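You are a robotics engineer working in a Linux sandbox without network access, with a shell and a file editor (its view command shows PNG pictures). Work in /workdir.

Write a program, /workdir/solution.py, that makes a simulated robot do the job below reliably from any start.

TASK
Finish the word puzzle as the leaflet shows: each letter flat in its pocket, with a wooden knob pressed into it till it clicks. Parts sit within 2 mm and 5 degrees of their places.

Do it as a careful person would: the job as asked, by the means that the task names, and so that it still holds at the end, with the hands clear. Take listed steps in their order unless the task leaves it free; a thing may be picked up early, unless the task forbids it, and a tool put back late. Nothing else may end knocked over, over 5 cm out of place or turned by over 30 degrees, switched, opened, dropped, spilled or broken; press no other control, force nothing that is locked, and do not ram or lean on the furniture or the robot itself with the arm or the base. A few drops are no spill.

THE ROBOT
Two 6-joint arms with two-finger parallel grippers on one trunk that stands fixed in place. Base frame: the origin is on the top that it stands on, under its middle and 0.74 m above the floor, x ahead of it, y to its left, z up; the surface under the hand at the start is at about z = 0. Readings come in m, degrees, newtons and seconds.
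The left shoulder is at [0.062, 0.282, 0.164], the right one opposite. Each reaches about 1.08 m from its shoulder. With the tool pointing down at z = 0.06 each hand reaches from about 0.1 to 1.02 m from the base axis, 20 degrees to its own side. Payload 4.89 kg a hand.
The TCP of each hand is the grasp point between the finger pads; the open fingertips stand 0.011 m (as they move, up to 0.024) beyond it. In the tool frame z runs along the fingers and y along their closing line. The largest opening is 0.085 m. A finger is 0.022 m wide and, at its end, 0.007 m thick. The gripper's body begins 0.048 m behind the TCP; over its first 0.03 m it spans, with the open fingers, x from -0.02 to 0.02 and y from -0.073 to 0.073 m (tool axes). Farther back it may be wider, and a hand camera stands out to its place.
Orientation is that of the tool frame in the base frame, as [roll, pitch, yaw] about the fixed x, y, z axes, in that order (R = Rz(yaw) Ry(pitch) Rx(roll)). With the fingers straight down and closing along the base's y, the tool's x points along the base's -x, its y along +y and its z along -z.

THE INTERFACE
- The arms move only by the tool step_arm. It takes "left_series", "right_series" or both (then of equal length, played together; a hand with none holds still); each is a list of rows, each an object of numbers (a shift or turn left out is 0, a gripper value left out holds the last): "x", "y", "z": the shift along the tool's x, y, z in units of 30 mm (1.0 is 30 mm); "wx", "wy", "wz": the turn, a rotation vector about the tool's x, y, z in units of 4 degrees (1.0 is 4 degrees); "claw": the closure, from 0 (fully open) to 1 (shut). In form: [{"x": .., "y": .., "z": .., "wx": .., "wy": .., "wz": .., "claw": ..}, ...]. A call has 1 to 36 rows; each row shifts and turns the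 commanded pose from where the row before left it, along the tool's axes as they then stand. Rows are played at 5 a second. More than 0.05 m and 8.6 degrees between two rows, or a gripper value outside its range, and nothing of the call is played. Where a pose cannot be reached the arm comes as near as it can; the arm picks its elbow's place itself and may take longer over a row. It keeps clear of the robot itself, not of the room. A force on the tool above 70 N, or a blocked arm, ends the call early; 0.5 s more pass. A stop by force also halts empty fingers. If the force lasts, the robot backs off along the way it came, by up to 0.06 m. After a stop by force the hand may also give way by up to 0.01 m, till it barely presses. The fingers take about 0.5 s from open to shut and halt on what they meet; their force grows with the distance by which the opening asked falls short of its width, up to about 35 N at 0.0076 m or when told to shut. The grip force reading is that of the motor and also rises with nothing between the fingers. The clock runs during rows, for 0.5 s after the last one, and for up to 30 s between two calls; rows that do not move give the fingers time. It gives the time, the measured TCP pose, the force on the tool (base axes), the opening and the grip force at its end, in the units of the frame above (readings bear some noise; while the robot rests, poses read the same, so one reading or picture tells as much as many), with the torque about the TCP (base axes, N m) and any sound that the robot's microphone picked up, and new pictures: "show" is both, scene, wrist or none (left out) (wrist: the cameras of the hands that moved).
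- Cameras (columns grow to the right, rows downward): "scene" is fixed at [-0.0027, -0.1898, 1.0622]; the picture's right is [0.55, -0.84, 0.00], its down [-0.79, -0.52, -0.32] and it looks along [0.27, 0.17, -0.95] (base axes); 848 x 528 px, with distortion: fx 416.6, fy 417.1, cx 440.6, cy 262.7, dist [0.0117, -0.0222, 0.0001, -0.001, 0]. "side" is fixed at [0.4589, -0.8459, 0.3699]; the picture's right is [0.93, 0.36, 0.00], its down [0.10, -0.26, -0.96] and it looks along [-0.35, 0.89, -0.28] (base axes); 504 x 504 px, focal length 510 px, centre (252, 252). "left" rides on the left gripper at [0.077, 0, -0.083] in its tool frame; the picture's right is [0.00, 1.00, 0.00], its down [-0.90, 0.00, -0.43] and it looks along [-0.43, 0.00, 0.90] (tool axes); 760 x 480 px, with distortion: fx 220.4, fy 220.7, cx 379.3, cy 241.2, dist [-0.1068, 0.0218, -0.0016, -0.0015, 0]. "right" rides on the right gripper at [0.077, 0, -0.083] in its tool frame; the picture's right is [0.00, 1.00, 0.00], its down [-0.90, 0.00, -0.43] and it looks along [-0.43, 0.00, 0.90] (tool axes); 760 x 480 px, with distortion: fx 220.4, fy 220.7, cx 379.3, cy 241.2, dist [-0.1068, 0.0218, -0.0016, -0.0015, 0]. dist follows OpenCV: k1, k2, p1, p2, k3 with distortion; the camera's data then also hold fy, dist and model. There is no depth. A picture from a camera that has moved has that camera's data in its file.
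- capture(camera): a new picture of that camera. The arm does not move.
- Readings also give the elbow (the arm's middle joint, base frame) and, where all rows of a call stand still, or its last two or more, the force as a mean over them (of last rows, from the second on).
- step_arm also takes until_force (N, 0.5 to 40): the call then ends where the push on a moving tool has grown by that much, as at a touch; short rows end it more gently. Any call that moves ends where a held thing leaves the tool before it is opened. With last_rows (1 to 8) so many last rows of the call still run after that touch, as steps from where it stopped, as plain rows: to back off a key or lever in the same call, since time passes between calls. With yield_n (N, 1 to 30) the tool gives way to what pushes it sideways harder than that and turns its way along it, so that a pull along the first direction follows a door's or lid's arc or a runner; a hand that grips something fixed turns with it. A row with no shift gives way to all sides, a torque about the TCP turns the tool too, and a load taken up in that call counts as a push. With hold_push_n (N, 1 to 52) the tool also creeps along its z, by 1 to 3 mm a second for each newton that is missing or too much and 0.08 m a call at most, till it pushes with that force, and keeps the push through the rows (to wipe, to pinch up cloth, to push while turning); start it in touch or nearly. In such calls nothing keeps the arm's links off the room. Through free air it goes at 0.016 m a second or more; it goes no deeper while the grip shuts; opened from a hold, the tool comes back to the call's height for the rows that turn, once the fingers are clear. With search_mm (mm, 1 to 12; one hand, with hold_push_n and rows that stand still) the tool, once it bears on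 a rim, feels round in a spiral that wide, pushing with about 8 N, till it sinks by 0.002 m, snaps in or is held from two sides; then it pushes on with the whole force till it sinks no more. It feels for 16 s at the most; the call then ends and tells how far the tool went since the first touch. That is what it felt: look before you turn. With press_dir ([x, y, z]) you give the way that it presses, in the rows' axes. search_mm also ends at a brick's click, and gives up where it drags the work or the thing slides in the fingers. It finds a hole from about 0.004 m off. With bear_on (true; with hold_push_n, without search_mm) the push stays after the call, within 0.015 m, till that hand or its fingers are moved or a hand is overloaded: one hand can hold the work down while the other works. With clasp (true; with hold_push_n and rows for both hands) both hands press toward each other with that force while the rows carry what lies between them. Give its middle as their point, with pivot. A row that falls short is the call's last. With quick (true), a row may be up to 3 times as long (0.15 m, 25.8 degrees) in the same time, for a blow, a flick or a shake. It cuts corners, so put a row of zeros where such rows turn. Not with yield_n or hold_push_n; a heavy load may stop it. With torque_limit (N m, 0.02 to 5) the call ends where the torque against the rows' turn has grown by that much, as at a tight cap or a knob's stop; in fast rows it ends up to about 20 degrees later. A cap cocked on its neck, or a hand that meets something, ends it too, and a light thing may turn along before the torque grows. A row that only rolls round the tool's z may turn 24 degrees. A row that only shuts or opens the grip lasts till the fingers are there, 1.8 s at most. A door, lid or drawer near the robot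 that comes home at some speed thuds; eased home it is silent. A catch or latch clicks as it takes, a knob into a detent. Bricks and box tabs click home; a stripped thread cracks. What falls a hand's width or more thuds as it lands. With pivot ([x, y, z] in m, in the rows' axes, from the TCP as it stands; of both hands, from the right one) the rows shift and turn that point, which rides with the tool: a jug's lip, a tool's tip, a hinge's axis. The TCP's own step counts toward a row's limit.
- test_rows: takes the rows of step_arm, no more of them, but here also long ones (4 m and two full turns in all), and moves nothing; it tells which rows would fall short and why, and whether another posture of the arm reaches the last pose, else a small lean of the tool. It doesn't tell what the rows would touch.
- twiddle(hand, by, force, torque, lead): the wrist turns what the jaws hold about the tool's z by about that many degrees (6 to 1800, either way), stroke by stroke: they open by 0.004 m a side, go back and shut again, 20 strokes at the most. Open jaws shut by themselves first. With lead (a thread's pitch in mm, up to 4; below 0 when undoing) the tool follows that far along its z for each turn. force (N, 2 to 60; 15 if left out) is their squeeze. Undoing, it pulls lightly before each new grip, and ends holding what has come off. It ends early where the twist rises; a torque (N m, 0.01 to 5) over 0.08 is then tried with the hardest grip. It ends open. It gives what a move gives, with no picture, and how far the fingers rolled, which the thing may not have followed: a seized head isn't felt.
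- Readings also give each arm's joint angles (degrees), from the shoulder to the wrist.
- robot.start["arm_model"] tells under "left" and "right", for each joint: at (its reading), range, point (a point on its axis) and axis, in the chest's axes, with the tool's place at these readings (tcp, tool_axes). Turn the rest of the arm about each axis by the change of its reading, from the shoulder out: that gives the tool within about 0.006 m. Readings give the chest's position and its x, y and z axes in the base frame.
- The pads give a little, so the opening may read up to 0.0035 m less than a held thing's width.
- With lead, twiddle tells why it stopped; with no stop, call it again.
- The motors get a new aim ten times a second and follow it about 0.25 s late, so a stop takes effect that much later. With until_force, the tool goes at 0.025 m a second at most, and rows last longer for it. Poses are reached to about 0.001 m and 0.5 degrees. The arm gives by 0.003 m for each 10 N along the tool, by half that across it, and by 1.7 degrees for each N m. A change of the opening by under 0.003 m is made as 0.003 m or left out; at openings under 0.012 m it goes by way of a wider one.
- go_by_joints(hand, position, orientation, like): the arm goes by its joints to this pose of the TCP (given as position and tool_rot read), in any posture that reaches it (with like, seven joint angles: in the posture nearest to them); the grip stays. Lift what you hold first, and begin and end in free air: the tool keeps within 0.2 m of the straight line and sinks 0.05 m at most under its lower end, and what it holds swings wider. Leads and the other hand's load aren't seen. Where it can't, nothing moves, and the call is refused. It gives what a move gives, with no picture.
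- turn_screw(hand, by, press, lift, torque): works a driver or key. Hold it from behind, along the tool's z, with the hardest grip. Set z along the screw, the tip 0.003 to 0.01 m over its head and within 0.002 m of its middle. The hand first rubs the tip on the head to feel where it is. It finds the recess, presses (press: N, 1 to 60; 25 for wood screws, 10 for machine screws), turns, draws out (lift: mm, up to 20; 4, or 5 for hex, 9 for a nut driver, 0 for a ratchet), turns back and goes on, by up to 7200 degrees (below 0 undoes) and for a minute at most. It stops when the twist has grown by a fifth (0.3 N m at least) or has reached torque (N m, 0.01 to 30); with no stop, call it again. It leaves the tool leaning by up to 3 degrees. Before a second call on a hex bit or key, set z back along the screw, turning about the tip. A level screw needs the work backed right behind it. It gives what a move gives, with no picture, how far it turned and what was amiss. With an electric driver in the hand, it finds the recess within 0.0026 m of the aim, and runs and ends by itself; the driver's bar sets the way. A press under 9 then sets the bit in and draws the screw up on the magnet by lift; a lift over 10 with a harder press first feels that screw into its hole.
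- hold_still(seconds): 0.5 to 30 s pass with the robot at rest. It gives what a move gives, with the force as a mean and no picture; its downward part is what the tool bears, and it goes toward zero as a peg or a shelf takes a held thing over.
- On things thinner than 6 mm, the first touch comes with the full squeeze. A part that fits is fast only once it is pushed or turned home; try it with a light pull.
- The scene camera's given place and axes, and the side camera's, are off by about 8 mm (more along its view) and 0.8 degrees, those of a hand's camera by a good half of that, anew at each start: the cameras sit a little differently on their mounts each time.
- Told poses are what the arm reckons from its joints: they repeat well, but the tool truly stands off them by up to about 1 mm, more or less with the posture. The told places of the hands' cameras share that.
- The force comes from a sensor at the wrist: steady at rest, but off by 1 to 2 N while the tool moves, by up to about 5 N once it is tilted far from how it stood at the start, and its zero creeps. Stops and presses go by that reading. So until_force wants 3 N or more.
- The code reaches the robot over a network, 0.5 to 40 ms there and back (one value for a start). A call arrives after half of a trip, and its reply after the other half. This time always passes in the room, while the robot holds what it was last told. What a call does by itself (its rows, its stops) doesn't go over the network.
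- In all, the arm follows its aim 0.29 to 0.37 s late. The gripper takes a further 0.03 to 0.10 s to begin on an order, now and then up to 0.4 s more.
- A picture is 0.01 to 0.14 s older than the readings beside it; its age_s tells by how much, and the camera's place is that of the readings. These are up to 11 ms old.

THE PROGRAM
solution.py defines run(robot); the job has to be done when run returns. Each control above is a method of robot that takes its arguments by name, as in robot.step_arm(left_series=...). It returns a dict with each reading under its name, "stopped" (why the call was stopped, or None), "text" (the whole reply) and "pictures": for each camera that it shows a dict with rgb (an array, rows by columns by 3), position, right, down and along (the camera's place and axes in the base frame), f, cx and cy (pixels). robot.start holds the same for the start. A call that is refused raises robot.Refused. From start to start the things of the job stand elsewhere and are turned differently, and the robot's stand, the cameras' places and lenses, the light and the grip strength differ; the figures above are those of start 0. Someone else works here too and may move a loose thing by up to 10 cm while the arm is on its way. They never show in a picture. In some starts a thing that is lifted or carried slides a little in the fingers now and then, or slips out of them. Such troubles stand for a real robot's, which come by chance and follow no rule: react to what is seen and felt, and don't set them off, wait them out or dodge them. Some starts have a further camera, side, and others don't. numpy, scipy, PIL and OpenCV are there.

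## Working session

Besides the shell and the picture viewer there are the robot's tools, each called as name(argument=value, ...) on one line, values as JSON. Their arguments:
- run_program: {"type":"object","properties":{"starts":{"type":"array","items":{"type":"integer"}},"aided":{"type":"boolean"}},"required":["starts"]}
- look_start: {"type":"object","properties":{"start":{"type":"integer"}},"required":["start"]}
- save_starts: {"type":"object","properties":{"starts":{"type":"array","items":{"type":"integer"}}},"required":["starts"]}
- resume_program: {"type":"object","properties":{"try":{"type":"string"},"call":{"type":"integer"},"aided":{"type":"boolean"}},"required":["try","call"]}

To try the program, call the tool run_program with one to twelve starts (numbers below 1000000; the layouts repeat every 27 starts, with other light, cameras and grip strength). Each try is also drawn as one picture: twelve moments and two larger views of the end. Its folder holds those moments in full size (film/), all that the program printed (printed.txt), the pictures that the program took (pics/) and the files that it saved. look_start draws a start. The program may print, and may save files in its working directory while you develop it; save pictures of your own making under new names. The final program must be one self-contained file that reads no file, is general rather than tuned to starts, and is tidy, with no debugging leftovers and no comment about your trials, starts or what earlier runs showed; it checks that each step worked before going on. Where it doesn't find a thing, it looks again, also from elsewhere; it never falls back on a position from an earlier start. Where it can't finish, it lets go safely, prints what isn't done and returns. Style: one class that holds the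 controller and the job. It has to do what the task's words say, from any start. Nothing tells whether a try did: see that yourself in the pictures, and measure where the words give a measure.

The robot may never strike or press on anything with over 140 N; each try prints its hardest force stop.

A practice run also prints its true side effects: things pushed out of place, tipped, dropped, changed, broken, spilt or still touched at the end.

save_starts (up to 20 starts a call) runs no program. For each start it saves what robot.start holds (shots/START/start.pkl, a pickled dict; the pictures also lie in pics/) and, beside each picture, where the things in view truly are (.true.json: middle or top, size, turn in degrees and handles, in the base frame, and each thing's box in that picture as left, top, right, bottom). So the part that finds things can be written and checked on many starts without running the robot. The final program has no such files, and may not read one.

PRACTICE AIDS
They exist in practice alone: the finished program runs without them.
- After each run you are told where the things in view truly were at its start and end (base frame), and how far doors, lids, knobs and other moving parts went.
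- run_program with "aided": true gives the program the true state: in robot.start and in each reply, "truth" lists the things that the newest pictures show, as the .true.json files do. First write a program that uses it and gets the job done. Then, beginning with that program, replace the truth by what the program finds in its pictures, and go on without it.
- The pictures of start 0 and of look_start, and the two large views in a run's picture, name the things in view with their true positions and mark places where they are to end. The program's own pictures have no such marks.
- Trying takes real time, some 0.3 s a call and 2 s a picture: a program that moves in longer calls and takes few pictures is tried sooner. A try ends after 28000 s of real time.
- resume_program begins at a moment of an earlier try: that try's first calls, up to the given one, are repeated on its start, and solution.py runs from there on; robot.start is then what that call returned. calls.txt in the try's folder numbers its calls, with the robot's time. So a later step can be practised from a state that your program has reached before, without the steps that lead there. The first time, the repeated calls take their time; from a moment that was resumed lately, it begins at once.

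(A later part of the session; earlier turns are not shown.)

```bash
cd /workdir && cat src/d_grips.py
```

```text
# ---------------------------------------------------------------- grips and plans

# Where the fingers take a letter: x and y of the middle between them, their closing direction, the width, a cost,
# and how far within the pads' edges the contact has to lie, which is most where a round end could be squeezed out.
LETTER_GRIPS = {"P": [(14.9, 7.9, 0, 45.3, 0, 3.4), (11.5, 7.9, 90, 49.25, 1, 3.4), (12.7, 7.9, 90, 49.25, 2, 3.4),
                      (1, 0, 90, 65, 2, 4.4), (0, -24.75, 0, 15.5, 4, 3.4)],
                "L": [(0, -3, 0, 15.5, 0, 2.5), (0, 10, 0, 15.5, 2, 2.5), (21, -24.75, 90, 15.5, 3, 2.5), (1, 0, 90, 65, 3, 4.4)],
                "A": [(3.14, -17.29, -22.84, 53.9, 0, 4.4), (-3.14, -17.29, 22.84, 53.9, 0, 4.4), (0, -24.75, 0, 57.2, 3, 4.4),
                      (10.4, 0, 112.84, 69.2, 2, 4.4), (-10.4, 0, 67.16, 69.2, 2, 4.4)],
                "Y": [(0, -17, 0, 15.5, 0, 2.5), (0, 24.75, 0, 51.2, 3, 4.4), (8.9, 0, 70.2, 68.1, 2, 4.4),
                      (-8.9, 0, -70.2, 68.1, 2, 4.4)]}
# A lying knob is taken by head, neck or end to end: x, the closing direction against its axis, the width, a cost.
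KNOB_GRIPS = [(0, 90, 15, 0), (0, 70, 15, 2), (0, 110, 15, 2), (0, 50, 15, 4), (0, 130, 15, 4), (12, 90, 12, 2),
              (9, 0, 28.3, 3), (9, 12, 28.3, 5), (9, -12, 28.3, 5)]


def pinches(pose, contact, closing, width, cost, leans, acrosses, depths, least):
    """Grips on a thing at a pose, the pads' lowest corner going so deep below a point of contact given in its axes.

    The contact lies across from the pads' middle, and at least so far within their edges.
    """
    side, lean, across, depth, spare = grid([-90, 90], leans, np.array(acrosses) * MM, np.array(depths) * MM,
                                            np.array([12, 7, 4]) * MM).T
    point = carried(pose, contact[None] * MM)[0]
    depth = np.minimum(depth, point[2] - MM)
    back = (depth - (PAD_HALF_WIDTH + np.sign(lean) * across) * np.sin(np.radians(np.abs(lean)))) / np.cos(np.radians(lean))
    hold = np.minimum(back, PAD_HALF_WIDTH - np.abs(across))
    tools = tool_frame(point, closing + side, lean) @ frame(vec(-across, 0, back - fingertip(width * MM)))
    cost = cost + np.abs(lean) / 25 + 4 * ramp(hold, 5 * MM, 0) + np.abs(across) / 0.01 + 2 * ramp(spare, 0.012, 0.004)
    grips = Record(tool=tools, held=inverse(tools) @ pose, width=width * MM + 0 * spare, opening=width * MM + spare, cost=cost)
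    return chosen(grips, hold >= least * MM)


def chosen(grips, which):
    return Record(**{key: values[which] for key, values in vars(grips).items()})


def joined(sets):
    return Record(**{key: np.concatenate([vars(grips)[key] for grips in sets]) for key in vars(sets[0])})


def grips_on(thing, for_setting=False):
    """All the ways to take a thing; for setting it, those that show a letter's top, turn it over, or leave a peg free."""
    pose = thing.pose
    if thing.name in WORD:
        leans, depths, level = [0, 15, -15, 30, -30, 42, -42], [8, 4.5, 3], 1.5 if face_down(thing) else 9.5
        if for_setting:
            leans, depths = ([-42, 42, 50, 58], [8]) if face_down(thing) else ([0, 15, -15, 30], [4.5, 3])
        sunk = abs(carried(pose, points_of(thing.name))[:, 2].min() - POCKET_FLOOR) < 2 * MM
        return joined([pinches(pose, vec(x, y, level), azimuth_of(pose[:3, :3] @ heading(closing)), width, cost, leans,
                               [0, 4.5, -4.5, 7.5, -7.5], depths, 2.5 if sunk else least)
                       for x, y, closing, width, cost, least in LETTER_GRIPS[thing.name]])
    if for_setting:
        grips = pinches(pose, vec(0, 0, 0), yaw(pose) + 90, 15, 0, [38, 45, 52, 58], [-6.4], [6.4], 3.0)
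        grips.cost += np.abs(np.degrees(np.arccos(grips.held[:, 2, 0])) - 31) / 5
        return chosen(grips, grips.held[:, 2, 0] > 0.5)
    options = ([0, 20, -20, 40, -40, 52, -52], [0, 4, -4, 7.5, -7.5], [6, 4, 2.5, 1.5, 0.8], 0.7)
    if abs(dip_of(pose)) > 65:
        rolls = [pose @ from_twist(vec(0, 0, 0, roll, 0, 0)) for roll in range(0, 360, 30)]
        x, width = (0, 15) if dip_of(pose) > 0 else (12, 12)
        grips = joined([pinches(roll, vec(x, 0, 0), azimuth_of(roll[:3, 1]), width, 0, *options) for roll in rolls])
    else:
        grips = joined([pinches(pose, vec(x, 0, 0), yaw(pose) + closing, width, cost, *options)
                        for x, closing, width, cost in KNOB_GRIPS if closing == 90 or abs(dip_of(pose)) < 30])
    head = place(grips.held)
    off_pads = length(np.maximum(vec(np.abs(head[:, 0]) - PAD_HALF_WIDTH, head[:, 2] - fingertip(grips.width)), 0))
    from_above = (frame(0 * UP, 0, LYING_DIP) @ inverse(grips.held))[:, 2, 2] < -0.55
    return chosen(grips, from_above & ((grips.width > 13 * MM) | (off_pads > 5.5 * MM)))


def tightness(spare):
    return 5 * ramp(spare, 3 * MM, 0)


def free_grips(hand, thing, others, for_setting=False):
    """The grips that a hand can come down to and close, past the other things, cheapest first."""
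    grips = grips_on(thing, for_setting)
    grips = chosen(grips, room(hand, grips.tool, grips.width, others, [0.0]) > 0)
    spare = room(hand, grips.tool, grips.opening, others + solids_of(thing))
    grips.cost = grips.cost + tightness(spare) + 1e3 * (spare <= 0)
    return chosen(grips, np.argsort(grips.cost)[:min((spare > 0).sum(), 300)])


def delivery(hand, grips, goals, goal_costs, others):
    """The cheapest (grip, number of a goal) by which a hand can set a thing down at one of these poses, or None."""
    tools = (goals @ inverse(grips.held)[:, None]).reshape(-1, 4, 4)
    grip, goal = np.divmod(np.arange(len(tools)), len(goals))
    start, end = joints_for(hand, grips.tool)[grip], joints_for(hand, tools)
    straight_wrist = ramp(np.abs(start[:, 4] - 90), 50, 70) + ramp(np.abs(end[:, 4] - 90), 50, 70)
    cost = grips.cost[grip] + goal_costs[goal] + np.abs(end - start) @ JOINT_COST + 8 * straight_wrist
    cost[tools[:, 2, 2] > -0.25] = np.nan
    order = np.argsort(cost)[:np.isfinite(cost).sum()]
    for first in range(0, min(len(order), 6000), 300):
        batch = order[first:first + 300]
        spare = room(hand, shifted(tools[batch], 6 * MM * UP), grips.opening[grip[batch]], others, [0.0, HOVER - 6 * MM])
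        if (spare > 0).any():
            cheapest = batch[np.argmin(cost[batch] + tightness(spare) + 1e3 * (spare <= 0))]
            return chosen(grips, grip[cheapest]), goal[cheapest]
    return None


def drag(hand, knob, others):
    """(tool, stroke) by which the shut fingertips, set on a knob's head, roll it toward open table; or None."""
    azimuth, turn, ahead = grid(np.arange(0, 360, 15), [0, 180], np.array([-5.5, -2, 2, 6]) * MM).T
    way, head = heading(azimuth), place(knob.pose)
    tools = tool_frame(head + HEAD_RADIUS * UP - ahead[:, None] * way, azimuth + turn) @ frame(-fingertip(0.0) * UP)
    strokes = 2 * (ahead[:, None] + 0.01) * way
    axis = heading(yaw(knob.pose))
    rolled = 0.01 * (way - 0.8 * dot(way, axis)[:, None] * axis)
    gain = solid_gap(head + rolled, others) - solid_gap(head, others) + 0.1 * ahead
    free = np.minimum(room(hand, tools, 0.0, others), room(hand, shifted(tools, strokes), 0.0, others)) > 0
    index = np.argmax(gain + free)
    return (tools[index], strokes[index]) if free[index] and gain[index] > 0 else None


def spare_places(thing, others, dip, turns=(0,)):
    """Poses, with their costs, in which a thing touches bare table, tilted by a dip toward one of its sides."""
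    spots = grid(np.arange(0.14, 0.5, 0.03), np.arange(-0.3, 0.31, 0.03), [0])
    rims = spots[:, None] + (0.02 if thing.name == "knob" else 0.04) * heading(np.arange(0, 360, 30)) + 5 * MM * UP
    gaps, way = solid_gap(rims, others).min(1), length(spots - middle(thing))
    costs = way / 0.15 + 6 * ramp(gaps, 0.05, 0.015) + 5 * ramp(spots[:, 0], 0.22, 0.1) + 5 * (way < 0.04)
    number, angle, turn = grid([i for i in np.argsort(costs) if gaps[i] > 0.015][:12], np.arange(0, 360, 30), turns).T
    number, points = number.astype(int), points_of(thing.name)
    poses = frame(spots[number], angle, dip) @ frame(0 * UP, turn) @ frame(-points.mean(0))
    return shifted(poses, -carried(poses, points)[..., 2:].min(1) * UP), costs[number]
```

```bash
cd /workdir && cat src/f_job.py
```

```text
    def close_views(self, target, count=3, height=0.135):
        views = []
        for _ in range(count):
            views += filter(None, [self.look_at(target + self.random.normal(size=3) * 4 * MM, height, apart_from=views)])
        return views

    def wide_views(self, again=False):
        """Pictures of the whole table: from set places at first, from nearer and elsewhere when looking again."""
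        if again:
            targets = grid([0.1, 0.36], [-0.2, 0.03, 0.26, 0.47], [0]) + self.random.normal(size=(8, 3)) * [0.03, 0.03, 0]
            return list(filter(None, (self.look_at(target, 0.3) for target in targets)))
        tools = [tool_frame(vec(x, y, z), 180, lean) @ frame(-CAMERA) for x, y, z, lean in SURVEY]
        return [self.table_view(self.picture()) for tool in tools if self.travel(joints_for(self.hand, tool))]

    # ------------------------------------------------------------ knowing what lies where

    @property
    def camera(self):
        return self.cameras[self.hand]

    @property
    def to_do(self):
        return [name for name in WORD if name not in self.fixed]

    def things(self):
        return [*self.flats.values(), *self.knobs, *self.fixed.values()]

    def level_solids(self, without=None):
        return ([flat_solid(name, self.camera.board) for name in ("board", "base", "stops")]
                + [flat_solid(flat.name, flat.pose) for flat in self.flats.values() if flat is not without])

    def solids(self, without=None):
        knobs = [knob for knob in self.things() if knob.name == "knob" and knob is not without]
        return self.furniture + self.level_solids(without) + [body for knob in knobs for body in solids_of(knob)]

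    def board_only(self, view):
        """A view without the parts that hide some of the board."""
        return cover(view, [carried(thing.pose, points_of(thing.name)) for thing in self.things()])

    def calibrate(self, board):
        """Fits the board's pose and the camera's mounting together, to pictures of the board from all round."""
        views = [self.look_at(place(board) + [0, aside, 0], height, azimuth + np.arange(-30, 31, 15), [lean])
                 for azimuth, aside, height, lean in BOARD_VIEWS]
        views = list(filter(None, views))
        views += self.close_views(place(board), len(BOARD_VIEWS) - len(views), 0.18)
        if self.camera.white is None:
            self.camera.white = table_tint(views, plane(place(board), 0.25, 5 * MM))
        self.camera.board = fit_mounting([self.board_only(view) for view in views], board) if views else None
        return views

    def survey(self):
        """Finds the board, the furniture and all the parts."""
        table = vec(0.25, 0.1, 0)
        for attempt in range(4):
            views = self.wide_views(again=attempt > 0)
            self.camera.white = table_tint(views, plane(table, (0.25, 0.4), 5 * MM))
            score, board = find_flat(views, SHAPES["board"], table, (0.3, 0.45), 4 * MM, 6)
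            near_views = self.calibrate(board) if score > 0.4 else []
            if self.camera.board is not None:
                self.furniture = find_furniture(views, self.camera.board)
                pieces = [piece for body in self.furniture for piece in solid_pieces(body)]
                self.scan([cover(view, pieces) for view in views + near_views])
                return
        raise RuntimeError("the board is not to be found")

    def scan(self, views):
        """Notes the letters, the block and whatever may be a knob, anywhere on the table."""
        centre = place(self.camera.board) + [0.03, 0, 0]
        for name in (*WORD, "block"):
            if name not in self.flats:
                score, pose = find_flat(views, SHAPES[name], centre, 0.25 if name == "block" else (0.34, 0.52), 3 * MM, 6)
                if score > 0.2:
                    self.flats[name] = part(name, pose)
        for strength, spot in knob_spots(self.knob_views(views), self.level_solids(), centre, (0.34, 0.52), 2 * MM):
            self.suspect_knob(spot, strength)

    def suspect_knob(self, spot, rank):
        if all(length((spot - middle(knob))[:2]) > 0.02 for knob in self.knobs) and self.in_the_open(spot):
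            self.knobs.append(part("knob", frame(spot - [7 * MM, 0, 0]), rank))

    def in_the_open(self, point):
        return min(solid_gap(point, self.furniture) - 8 * MM, (segment_gap(point, point, STAND.a, STAND.b) - STAND.radius).min()) > 0

    def knob_views(self, views):
        return [with_backdrop(view, self.camera.board, self.flats.values()) for view in views]

    def follow_board(self, views):
        """The board has a little play between its stops."""
        self.camera.board = fit([self.board_only(view) for view in views], SHAPES["board"], self.camera.board, BOARD_PLAY)

    def inspect(self, centre):
        """Looks closely at the things round a point; those that are not there any more are forgotten."""
        def near(thing, reach=0.04):
            return length((middle(thing) - centre)[:2]) < reach

        views = self.close_views(centre)
        if not views:
            self.knobs = [knob for knob in self.knobs if not near(knob, 0.01)]
            raise RuntimeError("no picture can be taken of a part")
        if ground(centre[None], self.level_solids()[:3]).any():
            self.follow_board(views)
        flats = [flat for flat in self.flats.values() if near(flat, 0.11) and flat.name not in self.fixed]
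        for flat in flats:
            score, pose = find_part(views, flat, self.camera.board, self.level_solids(flat))
            if score > 0.45 and (near(flat) or not flat.seated):
                flat.pose = pose
                flat.fresh, flat.seated = near(flat), self.in_pocket(flat)
            elif near(flat, 0.02):
                del self.flats[flat.name]
        views = self.knob_views(views)
        standing = [fit_standing_knob(views, flat) for flat in flats if flat.name in WORD and flat.fresh and near(flat)]
        standing = [pose for score, pose in standing if score > 0.6]
        views = [cover(view, [carried(pose, 1.15 * KNOB_POINTS) for pose in standing]) for view in views]
        found = [part("knob", pose) for pose in standing + find_knobs(views, self.level_solids(), centre, 0.065)
                 if self.in_the_open(middle(part("knob", pose)))]
        for knob in found:
            knob.fresh = near(knob)
        self.knobs = found + [knob for knob in self.knobs if not near(knob, 0.04)
                              and all(length(middle(knob) - middle(new)) > 0.015 for new in found)]

    def in_pocket(self, flat):
        return flat.name in WORD and (np.abs(to_twist(inverse(self.camera.board @ POCKET[flat.name]) @ flat.pose)) < SEAT).all()

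    def perched(self, knob):
        """Whether a knob lies on the board or on another thing, and not on the table alone."""
        under = ground(carried(knob.pose, vec([0, 9, 20], 0, 0) * MM), self.level_solids(), MM)
        return under.max() > 0 or (knob.rank == 1 and abs(dip_of(knob.pose) - LYING_DIP) > 9)

    # ------------------------------------------------------------ planning

    def homes(self, thing, others):
        """The poses, with their costs, in which a thing is to be let go.

        A knob's peg is at the mouth of the next hole; a letter that lies face down is about to tip over on bare table.
        """
        if face_down(thing):
            return spare_places(thing, others, TIPPING_DIP, (0, 90, 180, 270))
        if thing.name in WORD:
            return (self.camera.board @ POCKET[thing.name])[None], np.zeros(1)
        letter = self.flats.get(self.to_do[0])
        pose = letter.pose if letter and letter.seated else self.camera.board @ POCKET[self.to_do[0]]
        return frame(hole_of(part(self.to_do[0], pose)) + PEG_TIP * UP, np.arange(0, 360, 15), 90), np.zeros(24)

    def varied_grips(self, hand, thing, others, for_setting=False):
        """The free grips on a thing; those like one that has failed cost more, and setbacks stir the order."""
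        grips = free_grips(hand, thing, others, for_setting)
        cost = grips.cost + self.random.random(len(grips.cost)) * 1.5 * max(self.setbacks - 1, 0)
        for tool in self.failed_grips:
            cost += 4 * (length(place(grips.tool - tool)) < 0.02) * (dot(grips.tool[:, :3, :3], tool[:3, :3]).sum(1) > 2.85)
        return altered(grips, cost=cost)

    def way_home(self, thing, others):
        """(grip, goal) by which the right hand can bring a thing straight to its place, or None."""
        goals, costs = self.homes(thing, others)
        costs += self.random.random(len(goals)) * self.setbacks
        way = delivery("right", self.varied_grips("right", thing, others, for_setting=True), goals, costs, others)
        return way and (way[0], goals[way[1]])

    def way_aside(self, hand, thing, others):
        """(grip, goal) by which a hand can lay a thing on bare table, best where it has a way home from; or None."""
        grips = self.varied_grips(hand, thing, others)
        goals, costs = spare_places(thing, others, LYING_DIP if thing.name == "knob" else 180 * face_down(thing))
        first = way = delivery(hand, grips, goals, costs, others)
        for _ in range(30):
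            if way is None or self.way_home(altered(thing, pose=goals[way[1]]), others):
                break
            costs[(np.abs(wrap(yaw(goals) - yaw(goals[way[1]]))) < 1) & (length(place(goals) - place(goals[way[1]])) < 0.1)] = np.nan
            way = delivery(hand, grips, goals, costs, others)
        way = way or first
        return way and (way[0], goals[way[1]])

    # ------------------------------------------------------------ handling

    def hover_over(self, tool):
        if not self.travel(joints_for(self.hand, shifted(tool, HOVER * UP))):
            raise RuntimeError("the arm did not get where it was going")

    def approach(self, tool, height):
        """Down to a little over a pose, and exactly there."""
        over = shifted(tool, height * UP)
        if not self.play([over], stride=0.012, until_force=3 * TOUCH):
            raise RuntimeError("the hand was held up on its way down")
        self.settle(over)

    def come_down_to(self, thing, tool, opening):
        """Checks from above that a thing is still there and brings the tool near; gives the tool pose as it has to be."""
        for other in self.things():
            other.fresh = False
        self.opening[self.hand] = opening
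        self.hover_over(tool)
        views, shape = self.knob_views([self.picture()]), SHAPES[thing.name]
        pose = fit(views, shape, thing.pose, NEAR_LYING if thing.name == "knob" else NEAR_FLAT, (3, 2, 1.5))
        shift = (middle(altered(thing, pose=pose)) - middle(thing)) * [1, 1, 0]
        if agreement(views, shape, pose) < 0.45 or length(shift) > 3 * MM or length(to_twist(inverse(pose) @ thing.pose)[3:]) > 8:
            raise RuntimeError("a part is not where it was")
        thing.pose = shifted(thing.pose, shift)
        self.approach(shifted(tool, shift), 0.02)
        return shifted(tool, shift)

    def take(self, thing, grip):
        """Grips a thing and lifts it."""
        self.tried_grips = [grip.tool]
        short = self.lower(self.come_down_to(thing, grip.tool, grip.opening))
        if short > 2.5 * MM:
            raise RuntimeError("the fingers came down on something")
        if self.readings["stopped"]:
            self.play([shifted(self.tool(), 0.8 * MM * UP)])
        self.set_opening(grip.width - SQUEEZE if grip.width > 2 * SQUEEZE else 0.0)
        self.held = Record(thing=thing, grip=grip, source=self.tool(), pose=inverse(self.tool()) @ thing.pose)
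        self.held.pose[1, 3] = grip.held[1, 3]
        self.load = carried(self.held.pose, points_of(thing.name))
        if abs(self.width() - grip.width) > 4.5 * MM:
            raise RuntimeError("the grip is not the one planned")
        self.rise()
        self.check_grip()

    def gripping(self):
        return self.width() > self.opening[self.hand] + 5 * MM

    def check_grip(self):
        if not self.gripping():
            raise RuntimeError("a part has slipped out")

    def roll_clear(self, knob, tool, stroke):
        """Rolls a knob a little way under the shut fingertips, away from what it lies against."""
        if not MM < self.lower(shifted(self.come_down_to(knob, tool, 0.0), -3 * MM * UP)) < 5 * MM:
            raise RuntimeError("the fingers did not come down on the knob")
        pressing = shifted(self.tool(), -1.2 * MM * UP)
        self.play([pressing, shifted(pressing, stroke)], stride=0.002)
        knob.pose = shifted(knob.pose, stroke / 2)
        self.rise()

    def look_in_hand(self):
        """Measures how the held thing sits in the fingers; gives the picture."""
        self.check_grip()
        held, view = self.held, self.picture()
        views = [with_backdrop(view, self.camera.board, [flat for flat in self.flats.values() if flat is not held.thing])]
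        shape = altered(SHAPES[held.thing.name], lifted=True)
        freedom = HELD_KNOB if held.thing.name == "knob" else HELD_LETTER
        near = fit(views, shape, self.tool() @ held.pose, freedom, (3, 2, 1.5, 1.5))
        far = fit(views, shape, self.tool() @ held.pose, 6 * freedom, (8, 6, 4, 3, 2, 1.5, 1.5))
        score, held.thing.pose = best([(agreement(views, shape, near), near), (agreement(views, shape, far) - 0.08, far)])
        held.pose = inverse(self.tool()) @ held.thing.pose
        if score < 0.35:
            raise RuntimeError("a part has shifted in the fingers")
        return view

    def let_go(self):
        thing = self.held.thing
        thing.pose = self.tool() @ self.held.pose
        thing.pose = shifted(thing.pose, min(0.04 - middle(thing)[2], 0.0) * UP)
        self.set_opening(min(max(self.held.grip.opening, self.width() + 4 * MM), FULL_OPENING))
        self.held, self.load = None, np.empty((0, 3))
        self.rise()

    def set_down(self, tool):
        self.hover_over(tool)
        self.lower(shifted(tool, -4 * MM * UP))
        self.let_go()
        self.setbacks = 0

    def aim_home(self, goal):
        """The tool pose that brings the held thing to a pose given in the board's axes, measured from right above."""
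        self.hover_over(self.camera.board @ goal @ inverse(self.held.pose))
        self.follow_board([self.table_view(self.look_in_hand())])
        tool = self.camera.board @ goal @ inverse(self.held.pose)
        if room(self.hand, shifted(tool, 6 * MM * UP)[None], self.held.grip.opening, self.solids(self.held.thing))[0] < -2 * MM:
            raise RuntimeError("a part sits badly in the fingers")
        return tool

    def lay_in(self, letter):
        """Lowers the held letter into its pocket, and lets go only if it has gone in."""
        for x, y in ((0, 0), (0, 0), (0, 1.4), (0, -1.4), (1.4, 0), (-1.4, 0)):
            tool = self.aim_home(POCKET[letter.name] @ frame(vec(x, y, 0) * MM))
            self.approach(tool, 0.011)
            if self.lower(shifted(tool, -2 * MM * UP)) < 5.7 * MM:
                return self.let_go()
            self.rise()
        self.suspect_knob(middle(part(letter.name, self.camera.board @ POCKET[letter.name])), 0.5)
        raise RuntimeError(f"the {letter.name} does not go into its pocket")

    def stand_in(self, letter, goal):
        """Feels for the hole with the held knob's peg, which goes deeper there than beside it, and leaves it standing."""
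        tool = self.aim_home(inverse(self.camera.board) @ goal)
        letter.seated = False
        beside = shifted(tool, 6.5 * MM * letter.pose[:3, 1])
        self.approach(beside, 6 * MM)
        level = self.lower(shifted(beside, -5 * MM * UP)) - 5 * MM
        if abs(level) > 4 * MM:
            raise RuntimeError(f"the peg does not touch the {letter.name} where it should")
        for offset in carried(frame(0 * UP, yaw(tool)), PECKS):
            self.check_grip()
            over = shifted(tool, offset + (level + 2.5 * MM) * UP)
            self.play([shifted(self.tool(), 2.5 * MM * UP), over])
            self.settle(over)
            if self.lower(shifted(over, -7.5 * MM * UP)) < 4.2 * MM:
                self.send([{}] * 5, hold_push_n=8, press_dir=(-self.tool()[2, :3]).tolist())
                self.aim[self.hand] = self.tool()
                return self.let_go()
        raise RuntimeError(f"the peg does not find the hole of the {letter.name}")

    def press(self, knob, letter):
        """Presses a standing knob home with the shut fingertips, which draw its head over the hole and rock it if it jams."""
        hole = hole_of(letter)
        tools = tool_frame(vec(*place(knob.pose)[:2], hole[2] + PEG_ROOT + HEAD_TOP), np.arange(0, 360, 15))
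        tools = tools @ frame(-fingertip(0.0) * UP)
        tools = tools[room(self.hand, tools, 0.0, self.solids(knob)) > 0]
        self.opening[self.hand], knob.fresh = 0.0, False
        number = self.go_to_any(shifted(tools, HOVER * UP), self.random.random(len(tools)) * self.setbacks)
        if number is None:
            raise RuntimeError("there is no room to press a knob")
        deepest = shifted(tools[number], -3 * MM * UP)
        self.approach(tools[number], 0.011)
        if self.lower(deepest) < MM:
            raise RuntimeError(f"there is no knob in the {letter.name}")
        for force in PRESS_FORCES:
            rocking = hole + 2 * MM * heading(np.arange(0, 361 * (force > 25), 30))
            path = np.r_[np.linspace(place(self.tool()), hole, 4), rocking, [hole] * 5]
            rows = [{"x": x, "y": y} for x, y, _ in (np.diff(path, axis=0) * [1, 1, 0] @ self.tool()[:3, :3] / 0.03).tolist()]
            if self.send(rows, hold_push_n=force)["stopped"] or letter.name in self.clicked:
                break
        self.aim[self.hand] = self.tool()
        self.play([shifted(self.tool(), (force * 0.3 + 4) * MM * UP)])
        proud = self.lower(shifted(self.tool(), (place(deepest) - place(self.tool()))[2] * UP)) - 3 * MM
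        self.rise()
        clicked = letter.name in self.clicked
        if not (proud < 2.5 * MM if clicked else -2.2 * MM < proud < 1.2 * MM):
            raise RuntimeError(f"the knob does not go home in the {letter.name}")
        if not clicked and letter.name not in LOPSIDED:
            letter.pose, letter.seated = letter.pose @ FACE_DOWN, False
            raise RuntimeError(f"the knob sinks in without a click, so the {letter.name} lies face down")
        self.knobs = [other for other in self.knobs if other is not knob]
        self.fixed[letter.name] = altered(knob, pose=frame(hole + PEG_ROOT * UP, 0, 90))
        self.setbacks = 0

    # ------------------------------------------------------------ the job

    def put_aside(self, thing):
        """Lays a thing on bare table; where the hand cannot take it, sees to it that it can be taken."""
        others = self.solids(thing)
        way = self.way_aside(self.hand, thing, others)
        hemmed_in = thing.name == "knob" and solid_gap(place(thing.pose), others) < 0.025
        on_table = place(thing.pose)[2] < HEAD_RADIUS + 2 * MM
        doubtful = way is None or (on_table and (way[0].cost > 8 or self.setbacks % 4 == 3))
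        roll = hemmed_in and doubtful and self.setbacks % 4 != 2 and drag(self.hand, thing, others)
        if roll:
            self.setbacks += 1
            return self.roll_clear(thing, *roll)
        if way:
            self.take(thing, way[0])
            return self.set_down(way[1] @ inverse(way[0].held))
        if self.hand == "right" and self.way_aside("left", thing, others):
            return self.hand_over(thing)
        loose = [other for other in [*self.knobs, *self.flats.values()] if other is not thing and other.name != "block"
                 and other.rank == 1 and not other.seated and length(middle(other) - middle(thing)) < 0.08]
        for other in sorted(loose, key=lambda other: length(middle(other) - middle(thing))):
            if self.way_aside(self.hand, other, self.solids(other)):
                return self.put_aside(other)
        thing.fresh = False
        raise RuntimeError("no grip can be had on a part")

    def hand_over(self, thing):
        """Has the left hand bring a thing to where the right one can take it."""
        board, centre = self.camera.board, middle(thing)
        self.take_turn("left")
        if self.camera.board is None:
            self.calibrate(board)
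        if self.camera.board is None:
            raise RuntimeError("the left camera does not make out the board")
        thing.fresh = False
        self.inspect(centre)
        alike = [other for other in self.things() if other.name == thing.name and other.fresh]
        if alike:
            self.put_aside(min(alike, key=lambda other: length(middle(other) - centre)))

    def next_thing(self, letter):
        """What has to be dealt with next for a letter to lie in its pocket with a knob in it; None if it is lost."""
        def promise(knob):
            trouble = sum(length(middle(knob) - spot) < 0.02 for spot in self.troubles)
            return knob.rank + 9 * stands_in(knob, letter) + (length(middle(knob) - middle(letter)) < 0.05) - 0.3 * trouble

        if letter.seated:
            return max(self.knobs, default=None, key=lambda knob: promise(knob) + 0.5 * knob.fresh)
        pocket = middle(part(letter.name, self.camera.board @ POCKET[letter.name]))
        in_the_way = [knob for knob in self.knobs if self.perched(knob) and not stands_in(knob, letter) and promise(knob) > -0.3
                      and min(length(middle(knob) - middle(letter)) + 0.04, length(middle(knob) - pocket)) < 0.1]
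        return letter if not letter.fresh and self.in_pocket(letter) else (in_the_way + [letter])[0]

    def step(self, name):
        """Takes one step toward a letter's lying in its pocket with a knob pressed into it."""
        self.tried_grips = []
        self.take_turn("right")
        letter = self.flats.get(name)
        thing = letter and self.next_thing(letter)
        if thing is None:
            return self.scan(self.wide_views(again=True))
        self.focus = middle(thing)
        if not thing.fresh:
            return self.inspect(self.focus)
        if thing.name == "knob" and stands_in(thing, letter):
            return self.press(thing, letter)
        ready = thing is letter or (letter.seated and not self.perched(thing))
        way = ready and self.setbacks % 4 != 3 and self.way_home(thing, self.solids(thing))
        if not way:
            return self.put_aside(thing)
        self.take(thing, way[0])
        if face_down(thing):
            return self.set_down(way[1] @ inverse(way[0].held))
        return self.lay_in(letter) if thing is letter else self.stand_in(letter, way[1])

    def look_over(self):
        """Checks that the finished letters still lie in their pockets; those that don't are to be done again."""
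        views = self.close_views(place(self.camera.board), height=0.19)
        for name in WORD:
            pose = fit(views, SHAPES[name], self.camera.board @ POCKET[name], NEAR_FLAT)
            if agreement(views, SHAPES[name], pose) < 0.6:
                self.knobs.append(self.fixed.pop(name))
                self.flats[name].seated = False

    def recover(self):
        """After a setback: puts back what the hand holds, and clears the hand from the table."""
        self.setbacks += 1
        self.troubles.append(self.focus)
        self.failed_grips += self.tried_grips
        if self.held is not None:
            self.send([{}] * 2)
            source = self.held.source
            if self.gripping() and length(place(self.tool()) - place(source)) > 3 * MM:
                self.rise()
                self.travel(joints_for(self.hand, shifted(source, HOVER * UP)))
                self.lower(shifted(self.tool(), (place(source) - place(self.tool()))[2] * UP))
            self.let_go()
        self.rise()

    def work(self):
        for hand in MIRROR:
            self.hand = hand
            self.rise(0.33)
            if hand == "right":
                self.travel(DRAWN_IN)
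        self.take_turn("right")
        self.survey()
        for _ in range(MOST_STEPS):
            name = self.to_do[0]
            try:
                self.step(name)
            except RuntimeError as setback:
                print(f"Setback at the {name}: {setback}.")
                self.recover()
            if not self.to_do:
                self.look_over()
            if not self.to_do:
                return
            if self.setbacks > MOST_SETBACKS:
                break
        raise RuntimeError("there were too many setbacks")

    def run(self):
        try:
            self.work()
        except (RuntimeError, self.robot.Refused) as trouble:
            self.recover()
            print(f"Not finished, as {trouble}. Still to do: {', '.join(self.to_do)}.")
        self.rise(0.15)


def run(robot):
    WordPuzzle(robot).run()
```

```bash
cd /workdir && cat src/e_motion.py; cat src/b_shapes.py
```

```text
# ---------------------------------------------------------------- the job

TOUCH = 5.0
PRESS_FORCES = (8, 14, 19, 24, 28, 35, 42, 50)
# Where a peg feels for its hole, in turn; x is the hand camera's line of sight, along which it tells least.
PECKS = np.array(sorted(grid(range(-3, 4), range(-2, 3)) @ [[1.6, 0, 0], [0.8, 1.4, 0]] * MM,
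                        key=lambda offset: length(offset * [0.7, 1, 0]))[:21])
SQUEEZE = 0.012
MOST_STEPS = 150
MOST_SETBACKS = 16
SEAT = np.array([2.5 * MM, 2.5 * MM, 2 * MM, 2.5, 2.5, 4.0])
SURVEY = [(0.2, -0.17, 0.41, 12), (0.2, 0.08, 0.41, 12), (0.2, 0.31, 0.41, 12),
          (0.3, 0.31, 0.44, -30), (0.33, 0.08, 0.46, -30), (0.3, -0.17, 0.44, -30)]
BOARD_VIEWS = [(180, 0.06, 0.16, 0), (180, -0.06, 0.16, 0), (90, -0.03, 0.2, 0), (0, 0.0, 0.19, 20), (-60, 0.03, 0.2, 0)]


class WordPuzzle:
    """The controller and the job."""

    def __init__(self, robot):
        self.robot = robot
        self.readings = dict(robot.start)
        self.hand = "right"
        self.aim = {hand: self.tool(hand) for hand in MIRROR}
        self.opening = dict.fromkeys(MIRROR, FULL_OPENING)
        self.cameras = {hand: Record(correction=np.eye(4), white=None, board=None) for hand in MIRROR}
        self.held = None
        self.load = np.empty((0, 3))
        self.furniture = []
        self.flats = {}
        self.knobs = []
        self.fixed = {}
        self.clicked = set()
        self.focus = np.zeros(3)
        self.troubles = []
        self.tried_grips = []
        self.failed_grips = []
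        self.setbacks = 0
        self.random = np.random.default_rng(0)

    # ------------------------------------------------------------ readings and plain moves

    def tool(self, hand=None):
        hand = hand or self.hand
        axes = Rotation.from_euler("xyz", self.readings[f"{hand}_tool_rot"], degrees=True).as_matrix()
        return from_axes(np.array(self.readings[f"{hand}_position"]), axes[:, 0], axes[:, 2])

    def joints(self, hand=None):
        return np.delete(self.readings[f"{hand or self.hand}_joint angles"], 2)

    def width(self):
        return self.readings[f"{self.hand}_opening"]

    def send(self, rows, **options):
        reply = self.robot.step_arm(**{f"{self.hand}_series": rows}, **options)
        self.readings.update(reply)
        if "snap" in str(reply.get("heard")):
            self.clicked.update(self.to_do[:1])
        return reply

    def rows_along(self, path, stride=0.045):
        rows, pose = [], self.aim[self.hand]
        for goal in path:
            twist = to_twist(inverse(pose) @ goal)
            count = int(max(length(twist[:3]) / stride, length(twist[3:]) / 8.2)) + 1
            shift, turn = twist[:3] / count, twist[3:] / count
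            for _ in range(count):
                rows.append(dict(zip(("x", "y", "z", "wx", "wy", "wz"), np.r_[shift / 0.03, turn / 4].tolist())))
                shift = Rotation.from_rotvec(-turn, degrees=True).apply(shift)
            pose = goal
        return rows

    def play(self, path, stride=0.045, **options):
        """Runs the tool through poses; tells whether it came to the last one."""
        rows = self.rows_along(path, stride) + [{}, {}]
        rows[0]["claw"] = 1 - self.opening[self.hand] / FULL_OPENING
        stopped = any(self.send(rows[i:i + 36], **options)["stopped"] for i in range(0, len(rows), 36))
        error = to_twist(inverse(path[-1]) @ self.tool())
        astray = length(error[:3]) / (1.5 * MM) + length(error[3:]) / 2.0
        self.aim[self.hand] = self.tool() if stopped or astray > 1 else path[-1]
        return not stopped and astray < 5

    def settle(self, goal):
        """Takes out what a move left over."""
        for _ in range(3):
            error = to_twist(inverse(goal) @ self.tool())
            if length(error[:3]) < 0.4 * MM and length(error[3:]) < 0.3:
                return
            self.aim[self.hand] = self.tool()
            self.play([goal])

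    def set_opening(self, opening):
        self.opening[self.hand] = opening
        self.send([{"claw": 1 - opening / FULL_OPENING}])

    # ------------------------------------------------------------ keeping clear

    def travel_clearance(self, q):
        """Room to spare in postures for moving about, which keeps above all the small things."""
        opening, solids = max(self.opening[self.hand], self.width()), (self.furniture or [UNSURVEYED]) + [TRAVEL_FLOOR]
        load = solid_gap(carried(arm_chain(self.hand, q).tool, self.load), solids).min(1, initial=1.0) - 2 * MM
        return np.minimum(clearance(self.hand, q, opening, solids, self.joints(OTHER[self.hand])), load)

    def route(self, goal):
        """Tool poses of a free way to a posture: as low as it can be, else round about."""
        ends = np.array([self.joints(), goal])
        least = min(self.travel_clearance(ends).min(), 0) - MM
        tools = arm_chain(self.hand, ends).tool
        raised = [joints_for(self.hand, shifted(tools, np.maximum(level - place(tools)[:, 2:], 0) * UP))
                  for level in (0.0, 0.09, 0.13, 0.2, 0.3)]
        raised = [np.where(np.isnan(pair), ends, pair) for pair in raised]
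        spread = np.array([25.0, 20.0, 25.0, 25.0, 15.0, 50.0])
        detours = (np.insert(pair, 1, pair.mean(0) + self.random.normal(size=6) * spread * (0.3 + i / 200), 0)
                   for i, pair in zip(range(300), itertools.cycle(raised)))
        for way in itertools.chain((even_way(self.hand, pair) for pair in raised), detours):
            way = np.vstack([ends[0], np.clip(way, JOINT_LOW, JOINT_HIGH), ends[1]])
            q = np.concatenate(np.linspace(way[:-1], way[1:], 40, axis=1))
            tools = arm_chain(self.hand, q).tool
            turns = Rotation.from_matrix(tools[:, :3, :3])
            rows = np.cumsum(np.r_[0, np.maximum(length(np.diff(place(tools), axis=0)) / 0.042,
                                                 np.degrees((turns[:-1].inv() * turns[1:]).magnitude()) / 7.8)])
            marks = np.linspace(0, rows[-1], 2 * int(rows[-1]) + 3)
            q = vec(*(np.interp(marks, rows, column) for column in q.T))
            if self.travel_clearance(q).min() >= least:
                return arm_chain(self.hand, q[2::2]).tool
        return None

    def travel(self, goal):
        """Moves through free air to a posture; tells whether it got there."""
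        path = self.route(goal)
        return path is not None and self.play(path)

    def rise(self, level=HOVER):
        """Straight up, till the fingers and what they hold are above the small things."""
        for _ in range(3):
            lift = level - carried(self.tool(), np.r_[finger_points(self.width()), self.load])[:, 2].min()
            if lift < 3 * MM:
                return
            self.play([shifted(self.aim[self.hand], lift * UP)], stride=0.02)

    def lower(self, goal):
        """Gently down to a pose or to a touch that is felt twice; gives how far above that pose the tool has stopped."""
        last, force = np.inf, TOUCH
        while True:
            arrived = self.play([goal], stride=0.005, until_force=force)
            short = place(self.tool())[2] - place(goal)[2]
            if arrived or last - short < MM:
                return short
            last, force = short, TOUCH if short < 0.014 else 2 * TOUCH

    def park(self):
        if np.abs(self.joints() - PARKED).max() > 5:
            drawn_in = np.r_[min(self.joints()[0], 0.0), DRAWN_IN[1:]]
            if not (self.travel(drawn_in) and self.travel(PARKED)):
                raise RuntimeError(f"the {self.hand} arm cannot get out of the way")

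    def take_turn(self, hand):
        """One arm works while the other is parked behind its shoulder."""
        if hand != self.hand:
            self.park()
            self.hand = hand
            if np.abs(self.joints() - PARKED).max() <= 5:
                self.travel(DRAWN_IN)

    def go_to_any(self, tools, cost):
        """Travels to the cheapest of these tool poses that the arm can get to; gives its number, or None."""
        q = joints_for(self.hand, tools)
        cost = cost + np.abs(q - self.joints()) @ JOINT_COST
        order = np.argsort(cost)[:np.isfinite(cost).sum()]
        batches = (order[start:start + 100] for start in range(0, len(order), 100))
        free = (index for batch in batches for index in batch[self.travel_clearance(q[batch]) > MM])
        return next((index for index in itertools.islice(free, 0, 40, 8) if self.travel(q[index])), None)

    # ------------------------------------------------------------ looking

    def picture(self):
        """A picture without what the hand itself hides."""
        view = make_view(self.robot.capture(camera=self.hand)["pictures"][self.hand], self.camera)
        return cover(view, [carried(self.tool(), piece) for piece in hand_pieces(self.width())])

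    def table_view(self, view):
        """A picture just taken, without the robot, the furniture and the knobs that are done."""
        pieces = capsule_pieces(STAND, np.s_[:]) + [piece for body in self.furniture for piece in solid_pieces(body)]
        for hand in MIRROR:
            pieces += capsule_pieces(arm_capsules(hand, self.joints(hand), FULL_OPENING), np.s_[:5])
        return cover(view, pieces + [carried(knob.pose, 1.15 * KNOB_POINTS) for knob in self.fixed.values()])

    def look_at(self, target, height, azimuths=np.arange(0, 360, 15), leans=(0, -20, 20, 40), apart_from=()):
        """A picture of a point from about that high above it, taken away from earlier views; None if none can be."""
        ring, bearing, lift, azimuth, lean = grid([0.03, 0.07, 0.13, 0.2], np.arange(0, 360, 45), [0, 0.035, 0.09],
                                                  azimuths, leans).T
        eyes = target + ring[:, None] * heading(bearing) + (height + lift)[:, None] * UP
        tools = tool_frame(eyes, azimuth, lean) @ frame(-CAMERA)
        sight = (unit(target - eyes)[:, None] @ tools[:, :3, :3])[:, 0]
        above_fingers = np.degrees(np.arctan2(sight[:, 0], sight[:, 2]))
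        usable = (np.abs(above_fingers + 5) < 22) & (np.abs(sight[:, 1]) < 0.55)
        cost = (ring + lift) / 0.03 + np.abs(lean) / 40 + 3 * ramp(above_fingers, 0, 17)
        for body in (STAND, arm_capsules(OTHER[self.hand], self.joints(OTHER[self.hand]), FULL_OPENING)):
            cost += 20 * ramp((segment_gap(eyes[:, None], target, body.a, body.b) - body.radius).min(1), 0.03, 0.0)
        for view in apart_from:
            usable &= length(eyes - place(view.told)) > 0.05
        self.opening[self.hand] = FULL_OPENING
        return None if self.go_to_any(tools[usable], cost[usable]) is None else self.table_view(self.picture())


# ---------------------------------------------------------------- the puzzle's parts

WORD = "PLAY"
LETTER_THICKNESS = 11 * MM
STROKE_RADIUS = 7.75 * MM
HOLE_RADIUS = 2.85 * MM
POCKET_RADIUS = 8.75 * MM
POCKET_FLOOR = 5 * MM
BOARD_TOP = 11.2 * MM
BOARD_HALF = np.array([0.145, 0.055])
BLOCK_HALF = np.array([0.095, 0.022, 0.0086])
BOX_HALVES = np.array([[0.065, 0.095, 0.0275], [0.075, 0.1, 0.05]])
LEAFLET_HALF = np.array([0.152, 0.21, 0.04])
LEAFLET_SLOPE = 60.0
BOWL = np.radians(np.linspace(90, -90, 13))
STROKES = {"P": [[(0, -24.75), (0, 24.75), *vec(12.7 + 17.1 * np.cos(BOWL), 7.9 + 16.85 * np.sin(BOWL)), (0, -9)]],
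           "L": [[(0, 24.75), (0, -24.75), (27.7, -24.75)]],
           "A": [[(-20.85, -24.75), (0, 24.75), (20.85, -24.75)], [(-16.3, -14), (16.3, -14)]],
           "Y": [[(-17.85, 24.75), (0, -2.2), (17.85, 24.75)], [(0, -2.2), (0, -24.75)]]}
STROKES = {name: [np.array(line) * MM for line in lines] for name, lines in STROKES.items()}
POCKET = {name: frame(vec(x * MM, 0, POCKET_FLOOR)) for name, x in zip(WORD, (-112.9, -48.85, 32.15, 96.1))}
HOLE = {name: vec(0, y * MM, LETTER_THICKNESS) for name, y in zip(WORD, (-5.9, -8.0, 14.1, -0.15))}
# A letter that has fallen may lie face down, which shows only in a lopsided one. From this dip it tips over.
FACE_UP, FACE_DOWN = np.eye(4), frame(LETTER_THICKNESS * UP, 0, 180)
LOPSIDED = "PL"
TIPPING_DIP = 65.0

# A knob's origin is the middle of its head and its x points to the peg: (x, radius) of head, neck and peg.
KNOB_PROFILE = [np.array(rings) * MM for rings in (
    [(-5.35, 4.7), (-3.3, 6.95), (-1.3, 7.8), (2, 7.9), (3.5, 7.4), (5.5, 6.4)],
    [(5.5, 6.28), (17.4, 6.25)], [(17.4, 3.2), (22, 3.05), (23.7, 1.8)])]
HEAD_RADIUS = 7.5 * MM
PEG_TIP = 23 * MM
PEG_ROOT = 17.2 * MM
HEAD_TOP = 5 * MM
LYING_DIP = 7.0
KNOB_RINGS = [np.concatenate([vec(x, *(r * heading(np.arange(0, 360, 15))[:, :2].T)) for x, r in rings])
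              for rings in KNOB_PROFILE]
KNOB_POINTS = np.concatenate([vec(x, *(r * heading(np.arange(0, 360, 30))[:, :2].T)) for x, r in np.array(
    [(-5, 4.4), (-3, 6.7), (-1, 7.4), (2, 7.4), (5, 6), (9, 5.8), (13, 5.8), (17, 5.7), (20, 2.7), (23, 2.2)]) * MM])


def stroke_outline(lines, radius, filled=False):
    """Closed outlines (n, 3) round strokes: anticlockwise outside, clockwise in holes."""
    pixel, middle = 0.1 * MM, np.array([1600, 700])
    canvas = np.zeros(2 * middle[::-1], np.uint8)
    cv2.polylines(canvas, [np.round(line / pixel + middle).astype(np.int32) for line in lines], False, 1)
    body = cv2.distanceTransform(1 - canvas, cv2.DIST_L2, cv2.DIST_MASK_PRECISE) <= radius / pixel + 0.5
    loops = cv2.findContours(body.astype(np.uint8), cv2.RETR_EXTERNAL if filled else cv2.RETR_LIST,
                             cv2.CHAIN_APPROX_NONE)[0]
    return [vec(*((loop[::-15, 0] - middle) * pixel).T, 0) for loop in loops]


def slab_outline(half, corner):
    return stroke_outline([np.array([[1, 1], [-1, 1], [-1, -1], [1, -1], [1, 1]]) * (half - corner)], corner, True)


def stencil(loops, angle, step, margin=0.0):
    """Outlines, turned by an angle and filled, as a grid of that step."""
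    size = 2 * int((max(length(loop).max() for loop in loops) + margin) / step) + 5
    canvas = np.zeros((4 * size, 4 * size), np.float32)
    cv2.fillPoly(canvas, [np.round(carried(frame(0.0 * UP, angle), loop)[:, 1::-1] * 4 / step + 2 * size - 0.5)
                          .astype(np.int32) for loop in loops], 1)
    return cv2.resize(canvas, (size, size), interpolation=cv2.INTER_AREA)


def flat_shape(colour, loops, top, wall=0.0, edged=np.s_[:]):
    """A flat thing: the outlines of its top face, its height, and how far its colour goes down its walls.

    Only the edged outlines are looked for in pictures.
    """
    inside = (cv2.resize(stencil(loops, 0, MM, 0.06), None, fx=3, fy=3) > 0.5).astype(np.uint8)
    return Record(colour=colour, loops=loops, top=top, wall=wall, lifted=False, points=np.concatenate(loops[edged]),
                  along=np.concatenate([unit(np.roll(loop, -1, 0) - np.roll(loop, 1, 0)) for loop in loops[edged]]),
                  distance=signed_distance(inside)[1::3, 1::3] * MM / 3)


def board_shape():
    pockets = [stroke_outline(STROKES[name], POCKET_RADIUS, True)[0][::-1] + place(POCKET[name]) * [1, 1, 0]
               for name in WORD]
    stars = [(corner + 5.5 * heading(np.arange(0, 360, 30))) * MM for corner in grid([-134, 134], [-43, 43], [0])]
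    return flat_shape("wood", slab_outline(BOARD_HALF, 12.5 * MM) + pockets + stars, BOARD_TOP, edged=np.s_[:-4])


def letter_shape(name):
    hole = HOLE[name] * [1, 1, 0] + HOLE_RADIUS * heading(np.arange(360, 0, -30))
    return flat_shape(name, stroke_outline(STROKES[name], STROKE_RADIUS) + [hole], LETTER_THICKNESS)


SHAPES = {name: letter_shape(name) for name in WORD}
SHAPES["knob"] = Record(colour="wood", loops=None, lifted=False)
SHAPES["block"] = flat_shape("brown", slab_outline(BLOCK_HALF[:2], 4 * MM), 2 * BLOCK_HALF[2], 2 * BLOCK_HALF[2])
SHAPES["board"] = board_shape()
SHAPES["base"] = flat_shape("wood", slab_outline(BOARD_HALF, 12.5 * MM), POCKET_FLOOR)
SHAPES["stops"] = flat_shape("grey", [slab_outline(np.array(half) * MM, MM)[0] + vec(*middle, 0) * side * MM for side in (-1, 1)
                                      for middle, half in (((0, 62), (35, 6)), ((152, 0), (6, 25)))], 9 * MM)


def flat_solid(name, pose):
    shape = SHAPES[name]
    return solid(pose @ frame(shape.top / 2 * UP), [*np.abs(shape.points[:, :2]).max(0), shape.top / 2], shape=shape)


def knob_solids(pose):
    return [solid(pose @ frame(vec(x, 0, 0) * MM), vec(half, 0, 0) * MM, radius * MM)
            for x, half, radius in ((0.5, 0.5, 7.5), (9, 4, 6.2), (19, 2, 3))]


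def part(name, pose, rank=1.0):
    """A thing on the table. Its rank is below 1 till it has been seen closely; it is fresh till a hand has worked."""
    return Record(name=name, pose=pose, rank=rank, fresh=False, seated=False)


def solids_of(thing):
    return knob_solids(thing.pose) if thing.name == "knob" else [flat_solid(thing.name, thing.pose)]


def points_of(name):
    """Points over a thing's surface, in its own axes."""
    if name == "knob":
        return KNOB_POINTS
    return (SHAPES[name].points[::2, None] + [0 * UP, SHAPES[name].top * UP]).reshape(-1, 3)


def middle(thing):
    return carried(thing.pose, points_of(thing.name)).mean(0)


def face_down(thing):
    return thing.name in WORD and thing.pose[2, 2] < 0


def side_of(thing):
    return FACE_DOWN if face_down(thing) else FACE_UP


def hole_of(letter):
    return carried(letter.pose @ side_of(letter), HOLE[letter.name][None])[0]


def stands_in(knob, letter):
    peg = carried(knob.pose, vec([PEG_TIP], 0, 0))[0]
    return dip_of(knob.pose) > 55 and length((peg - hole_of(letter))[:2]) < 9 * MM and not face_down(letter)


def rested(pose, solids):
    """A lying knob, let down on what is under it."""
    poses = frame(place(pose) * [1, 1, 0], yaw(pose), np.arange(-38, 45, 3))
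    points = carried(poses, KNOB_POINTS)
    lift = (ground(points, solids, 1.2 * MM) - points[..., 2]).max(1)
    best = np.argmin(lift + 6 * MM * poses[:, 2, 0])
    return shifted(poses[best], lift[best] * UP)


def contour(shape, pose, eye):
    """Points on a thing's contour as seen from an eye, and the outward normals square to the lines of sight.

    The walls of a lifted thing may be as bright as its top, so the edges over those in view are left out.
    """
    eye = carried(inverse(pose), eye[None])[0]
    if shape.loops is None:
        points, along = knob_contour(eye)
    else:
        facing = dot(np.cross(shape.along, UP), eye - shape.points) > 0
        points = shape.points + (shape.top * (eye[2] > 0) - shape.wall * facing)[:, None] * UP
        along = shape.along * np.sign(eye[2])
        if shape.lifted:
            points, along = points[~facing], along[~facing]
    return carried(pose, points), unit(np.cross(along, eye - points)) @ pose[:3, :3].T


def knob_contour(eye):
    """Points and tangents round the hulls of head, neck and peg, without those that another of them covers."""
    sight = frame(eye, azimuth_of(eye), -np.degrees(np.arcsin(unit(eye)[2])))

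    def flattened(points):
        local = (points - eye) @ sight[:3, :3]
        return (local[:, 1:] * length(eye) / MM / -local[:, :1]).astype(np.float32)

    corners = [rings[cv2.convexHull(flattened(rings), returnPoints=False)[:, 0]] for rings in KNOB_RINGS]
    points, along = [], []
    for hull in corners:
        loop = np.r_[hull, hull[:1]]
        run = np.r_[0, np.cumsum(length(np.diff(flattened(loop), axis=0)))]
        marks = vec(*(np.interp(np.arange(0, run[-1], 1.2), run, column) for column in loop.T))
        free = np.ones(len(marks), bool)
        for other in (flattened(other) for other in corners if other is not hull):
            edges, offsets = np.roll(other, -1, 0) - other, flattened(marks)[:, None] - other
            free &= (dot(offsets[..., ::-1] * [1, -1], unit(edges)) < -0.3).any(1)
        points.append(marks[free])
        along.append(unit(np.roll(marks, -1, 0) - np.roll(marks, 1, 0))[free])
    return np.concatenate(points), np.concatenate(along)
```

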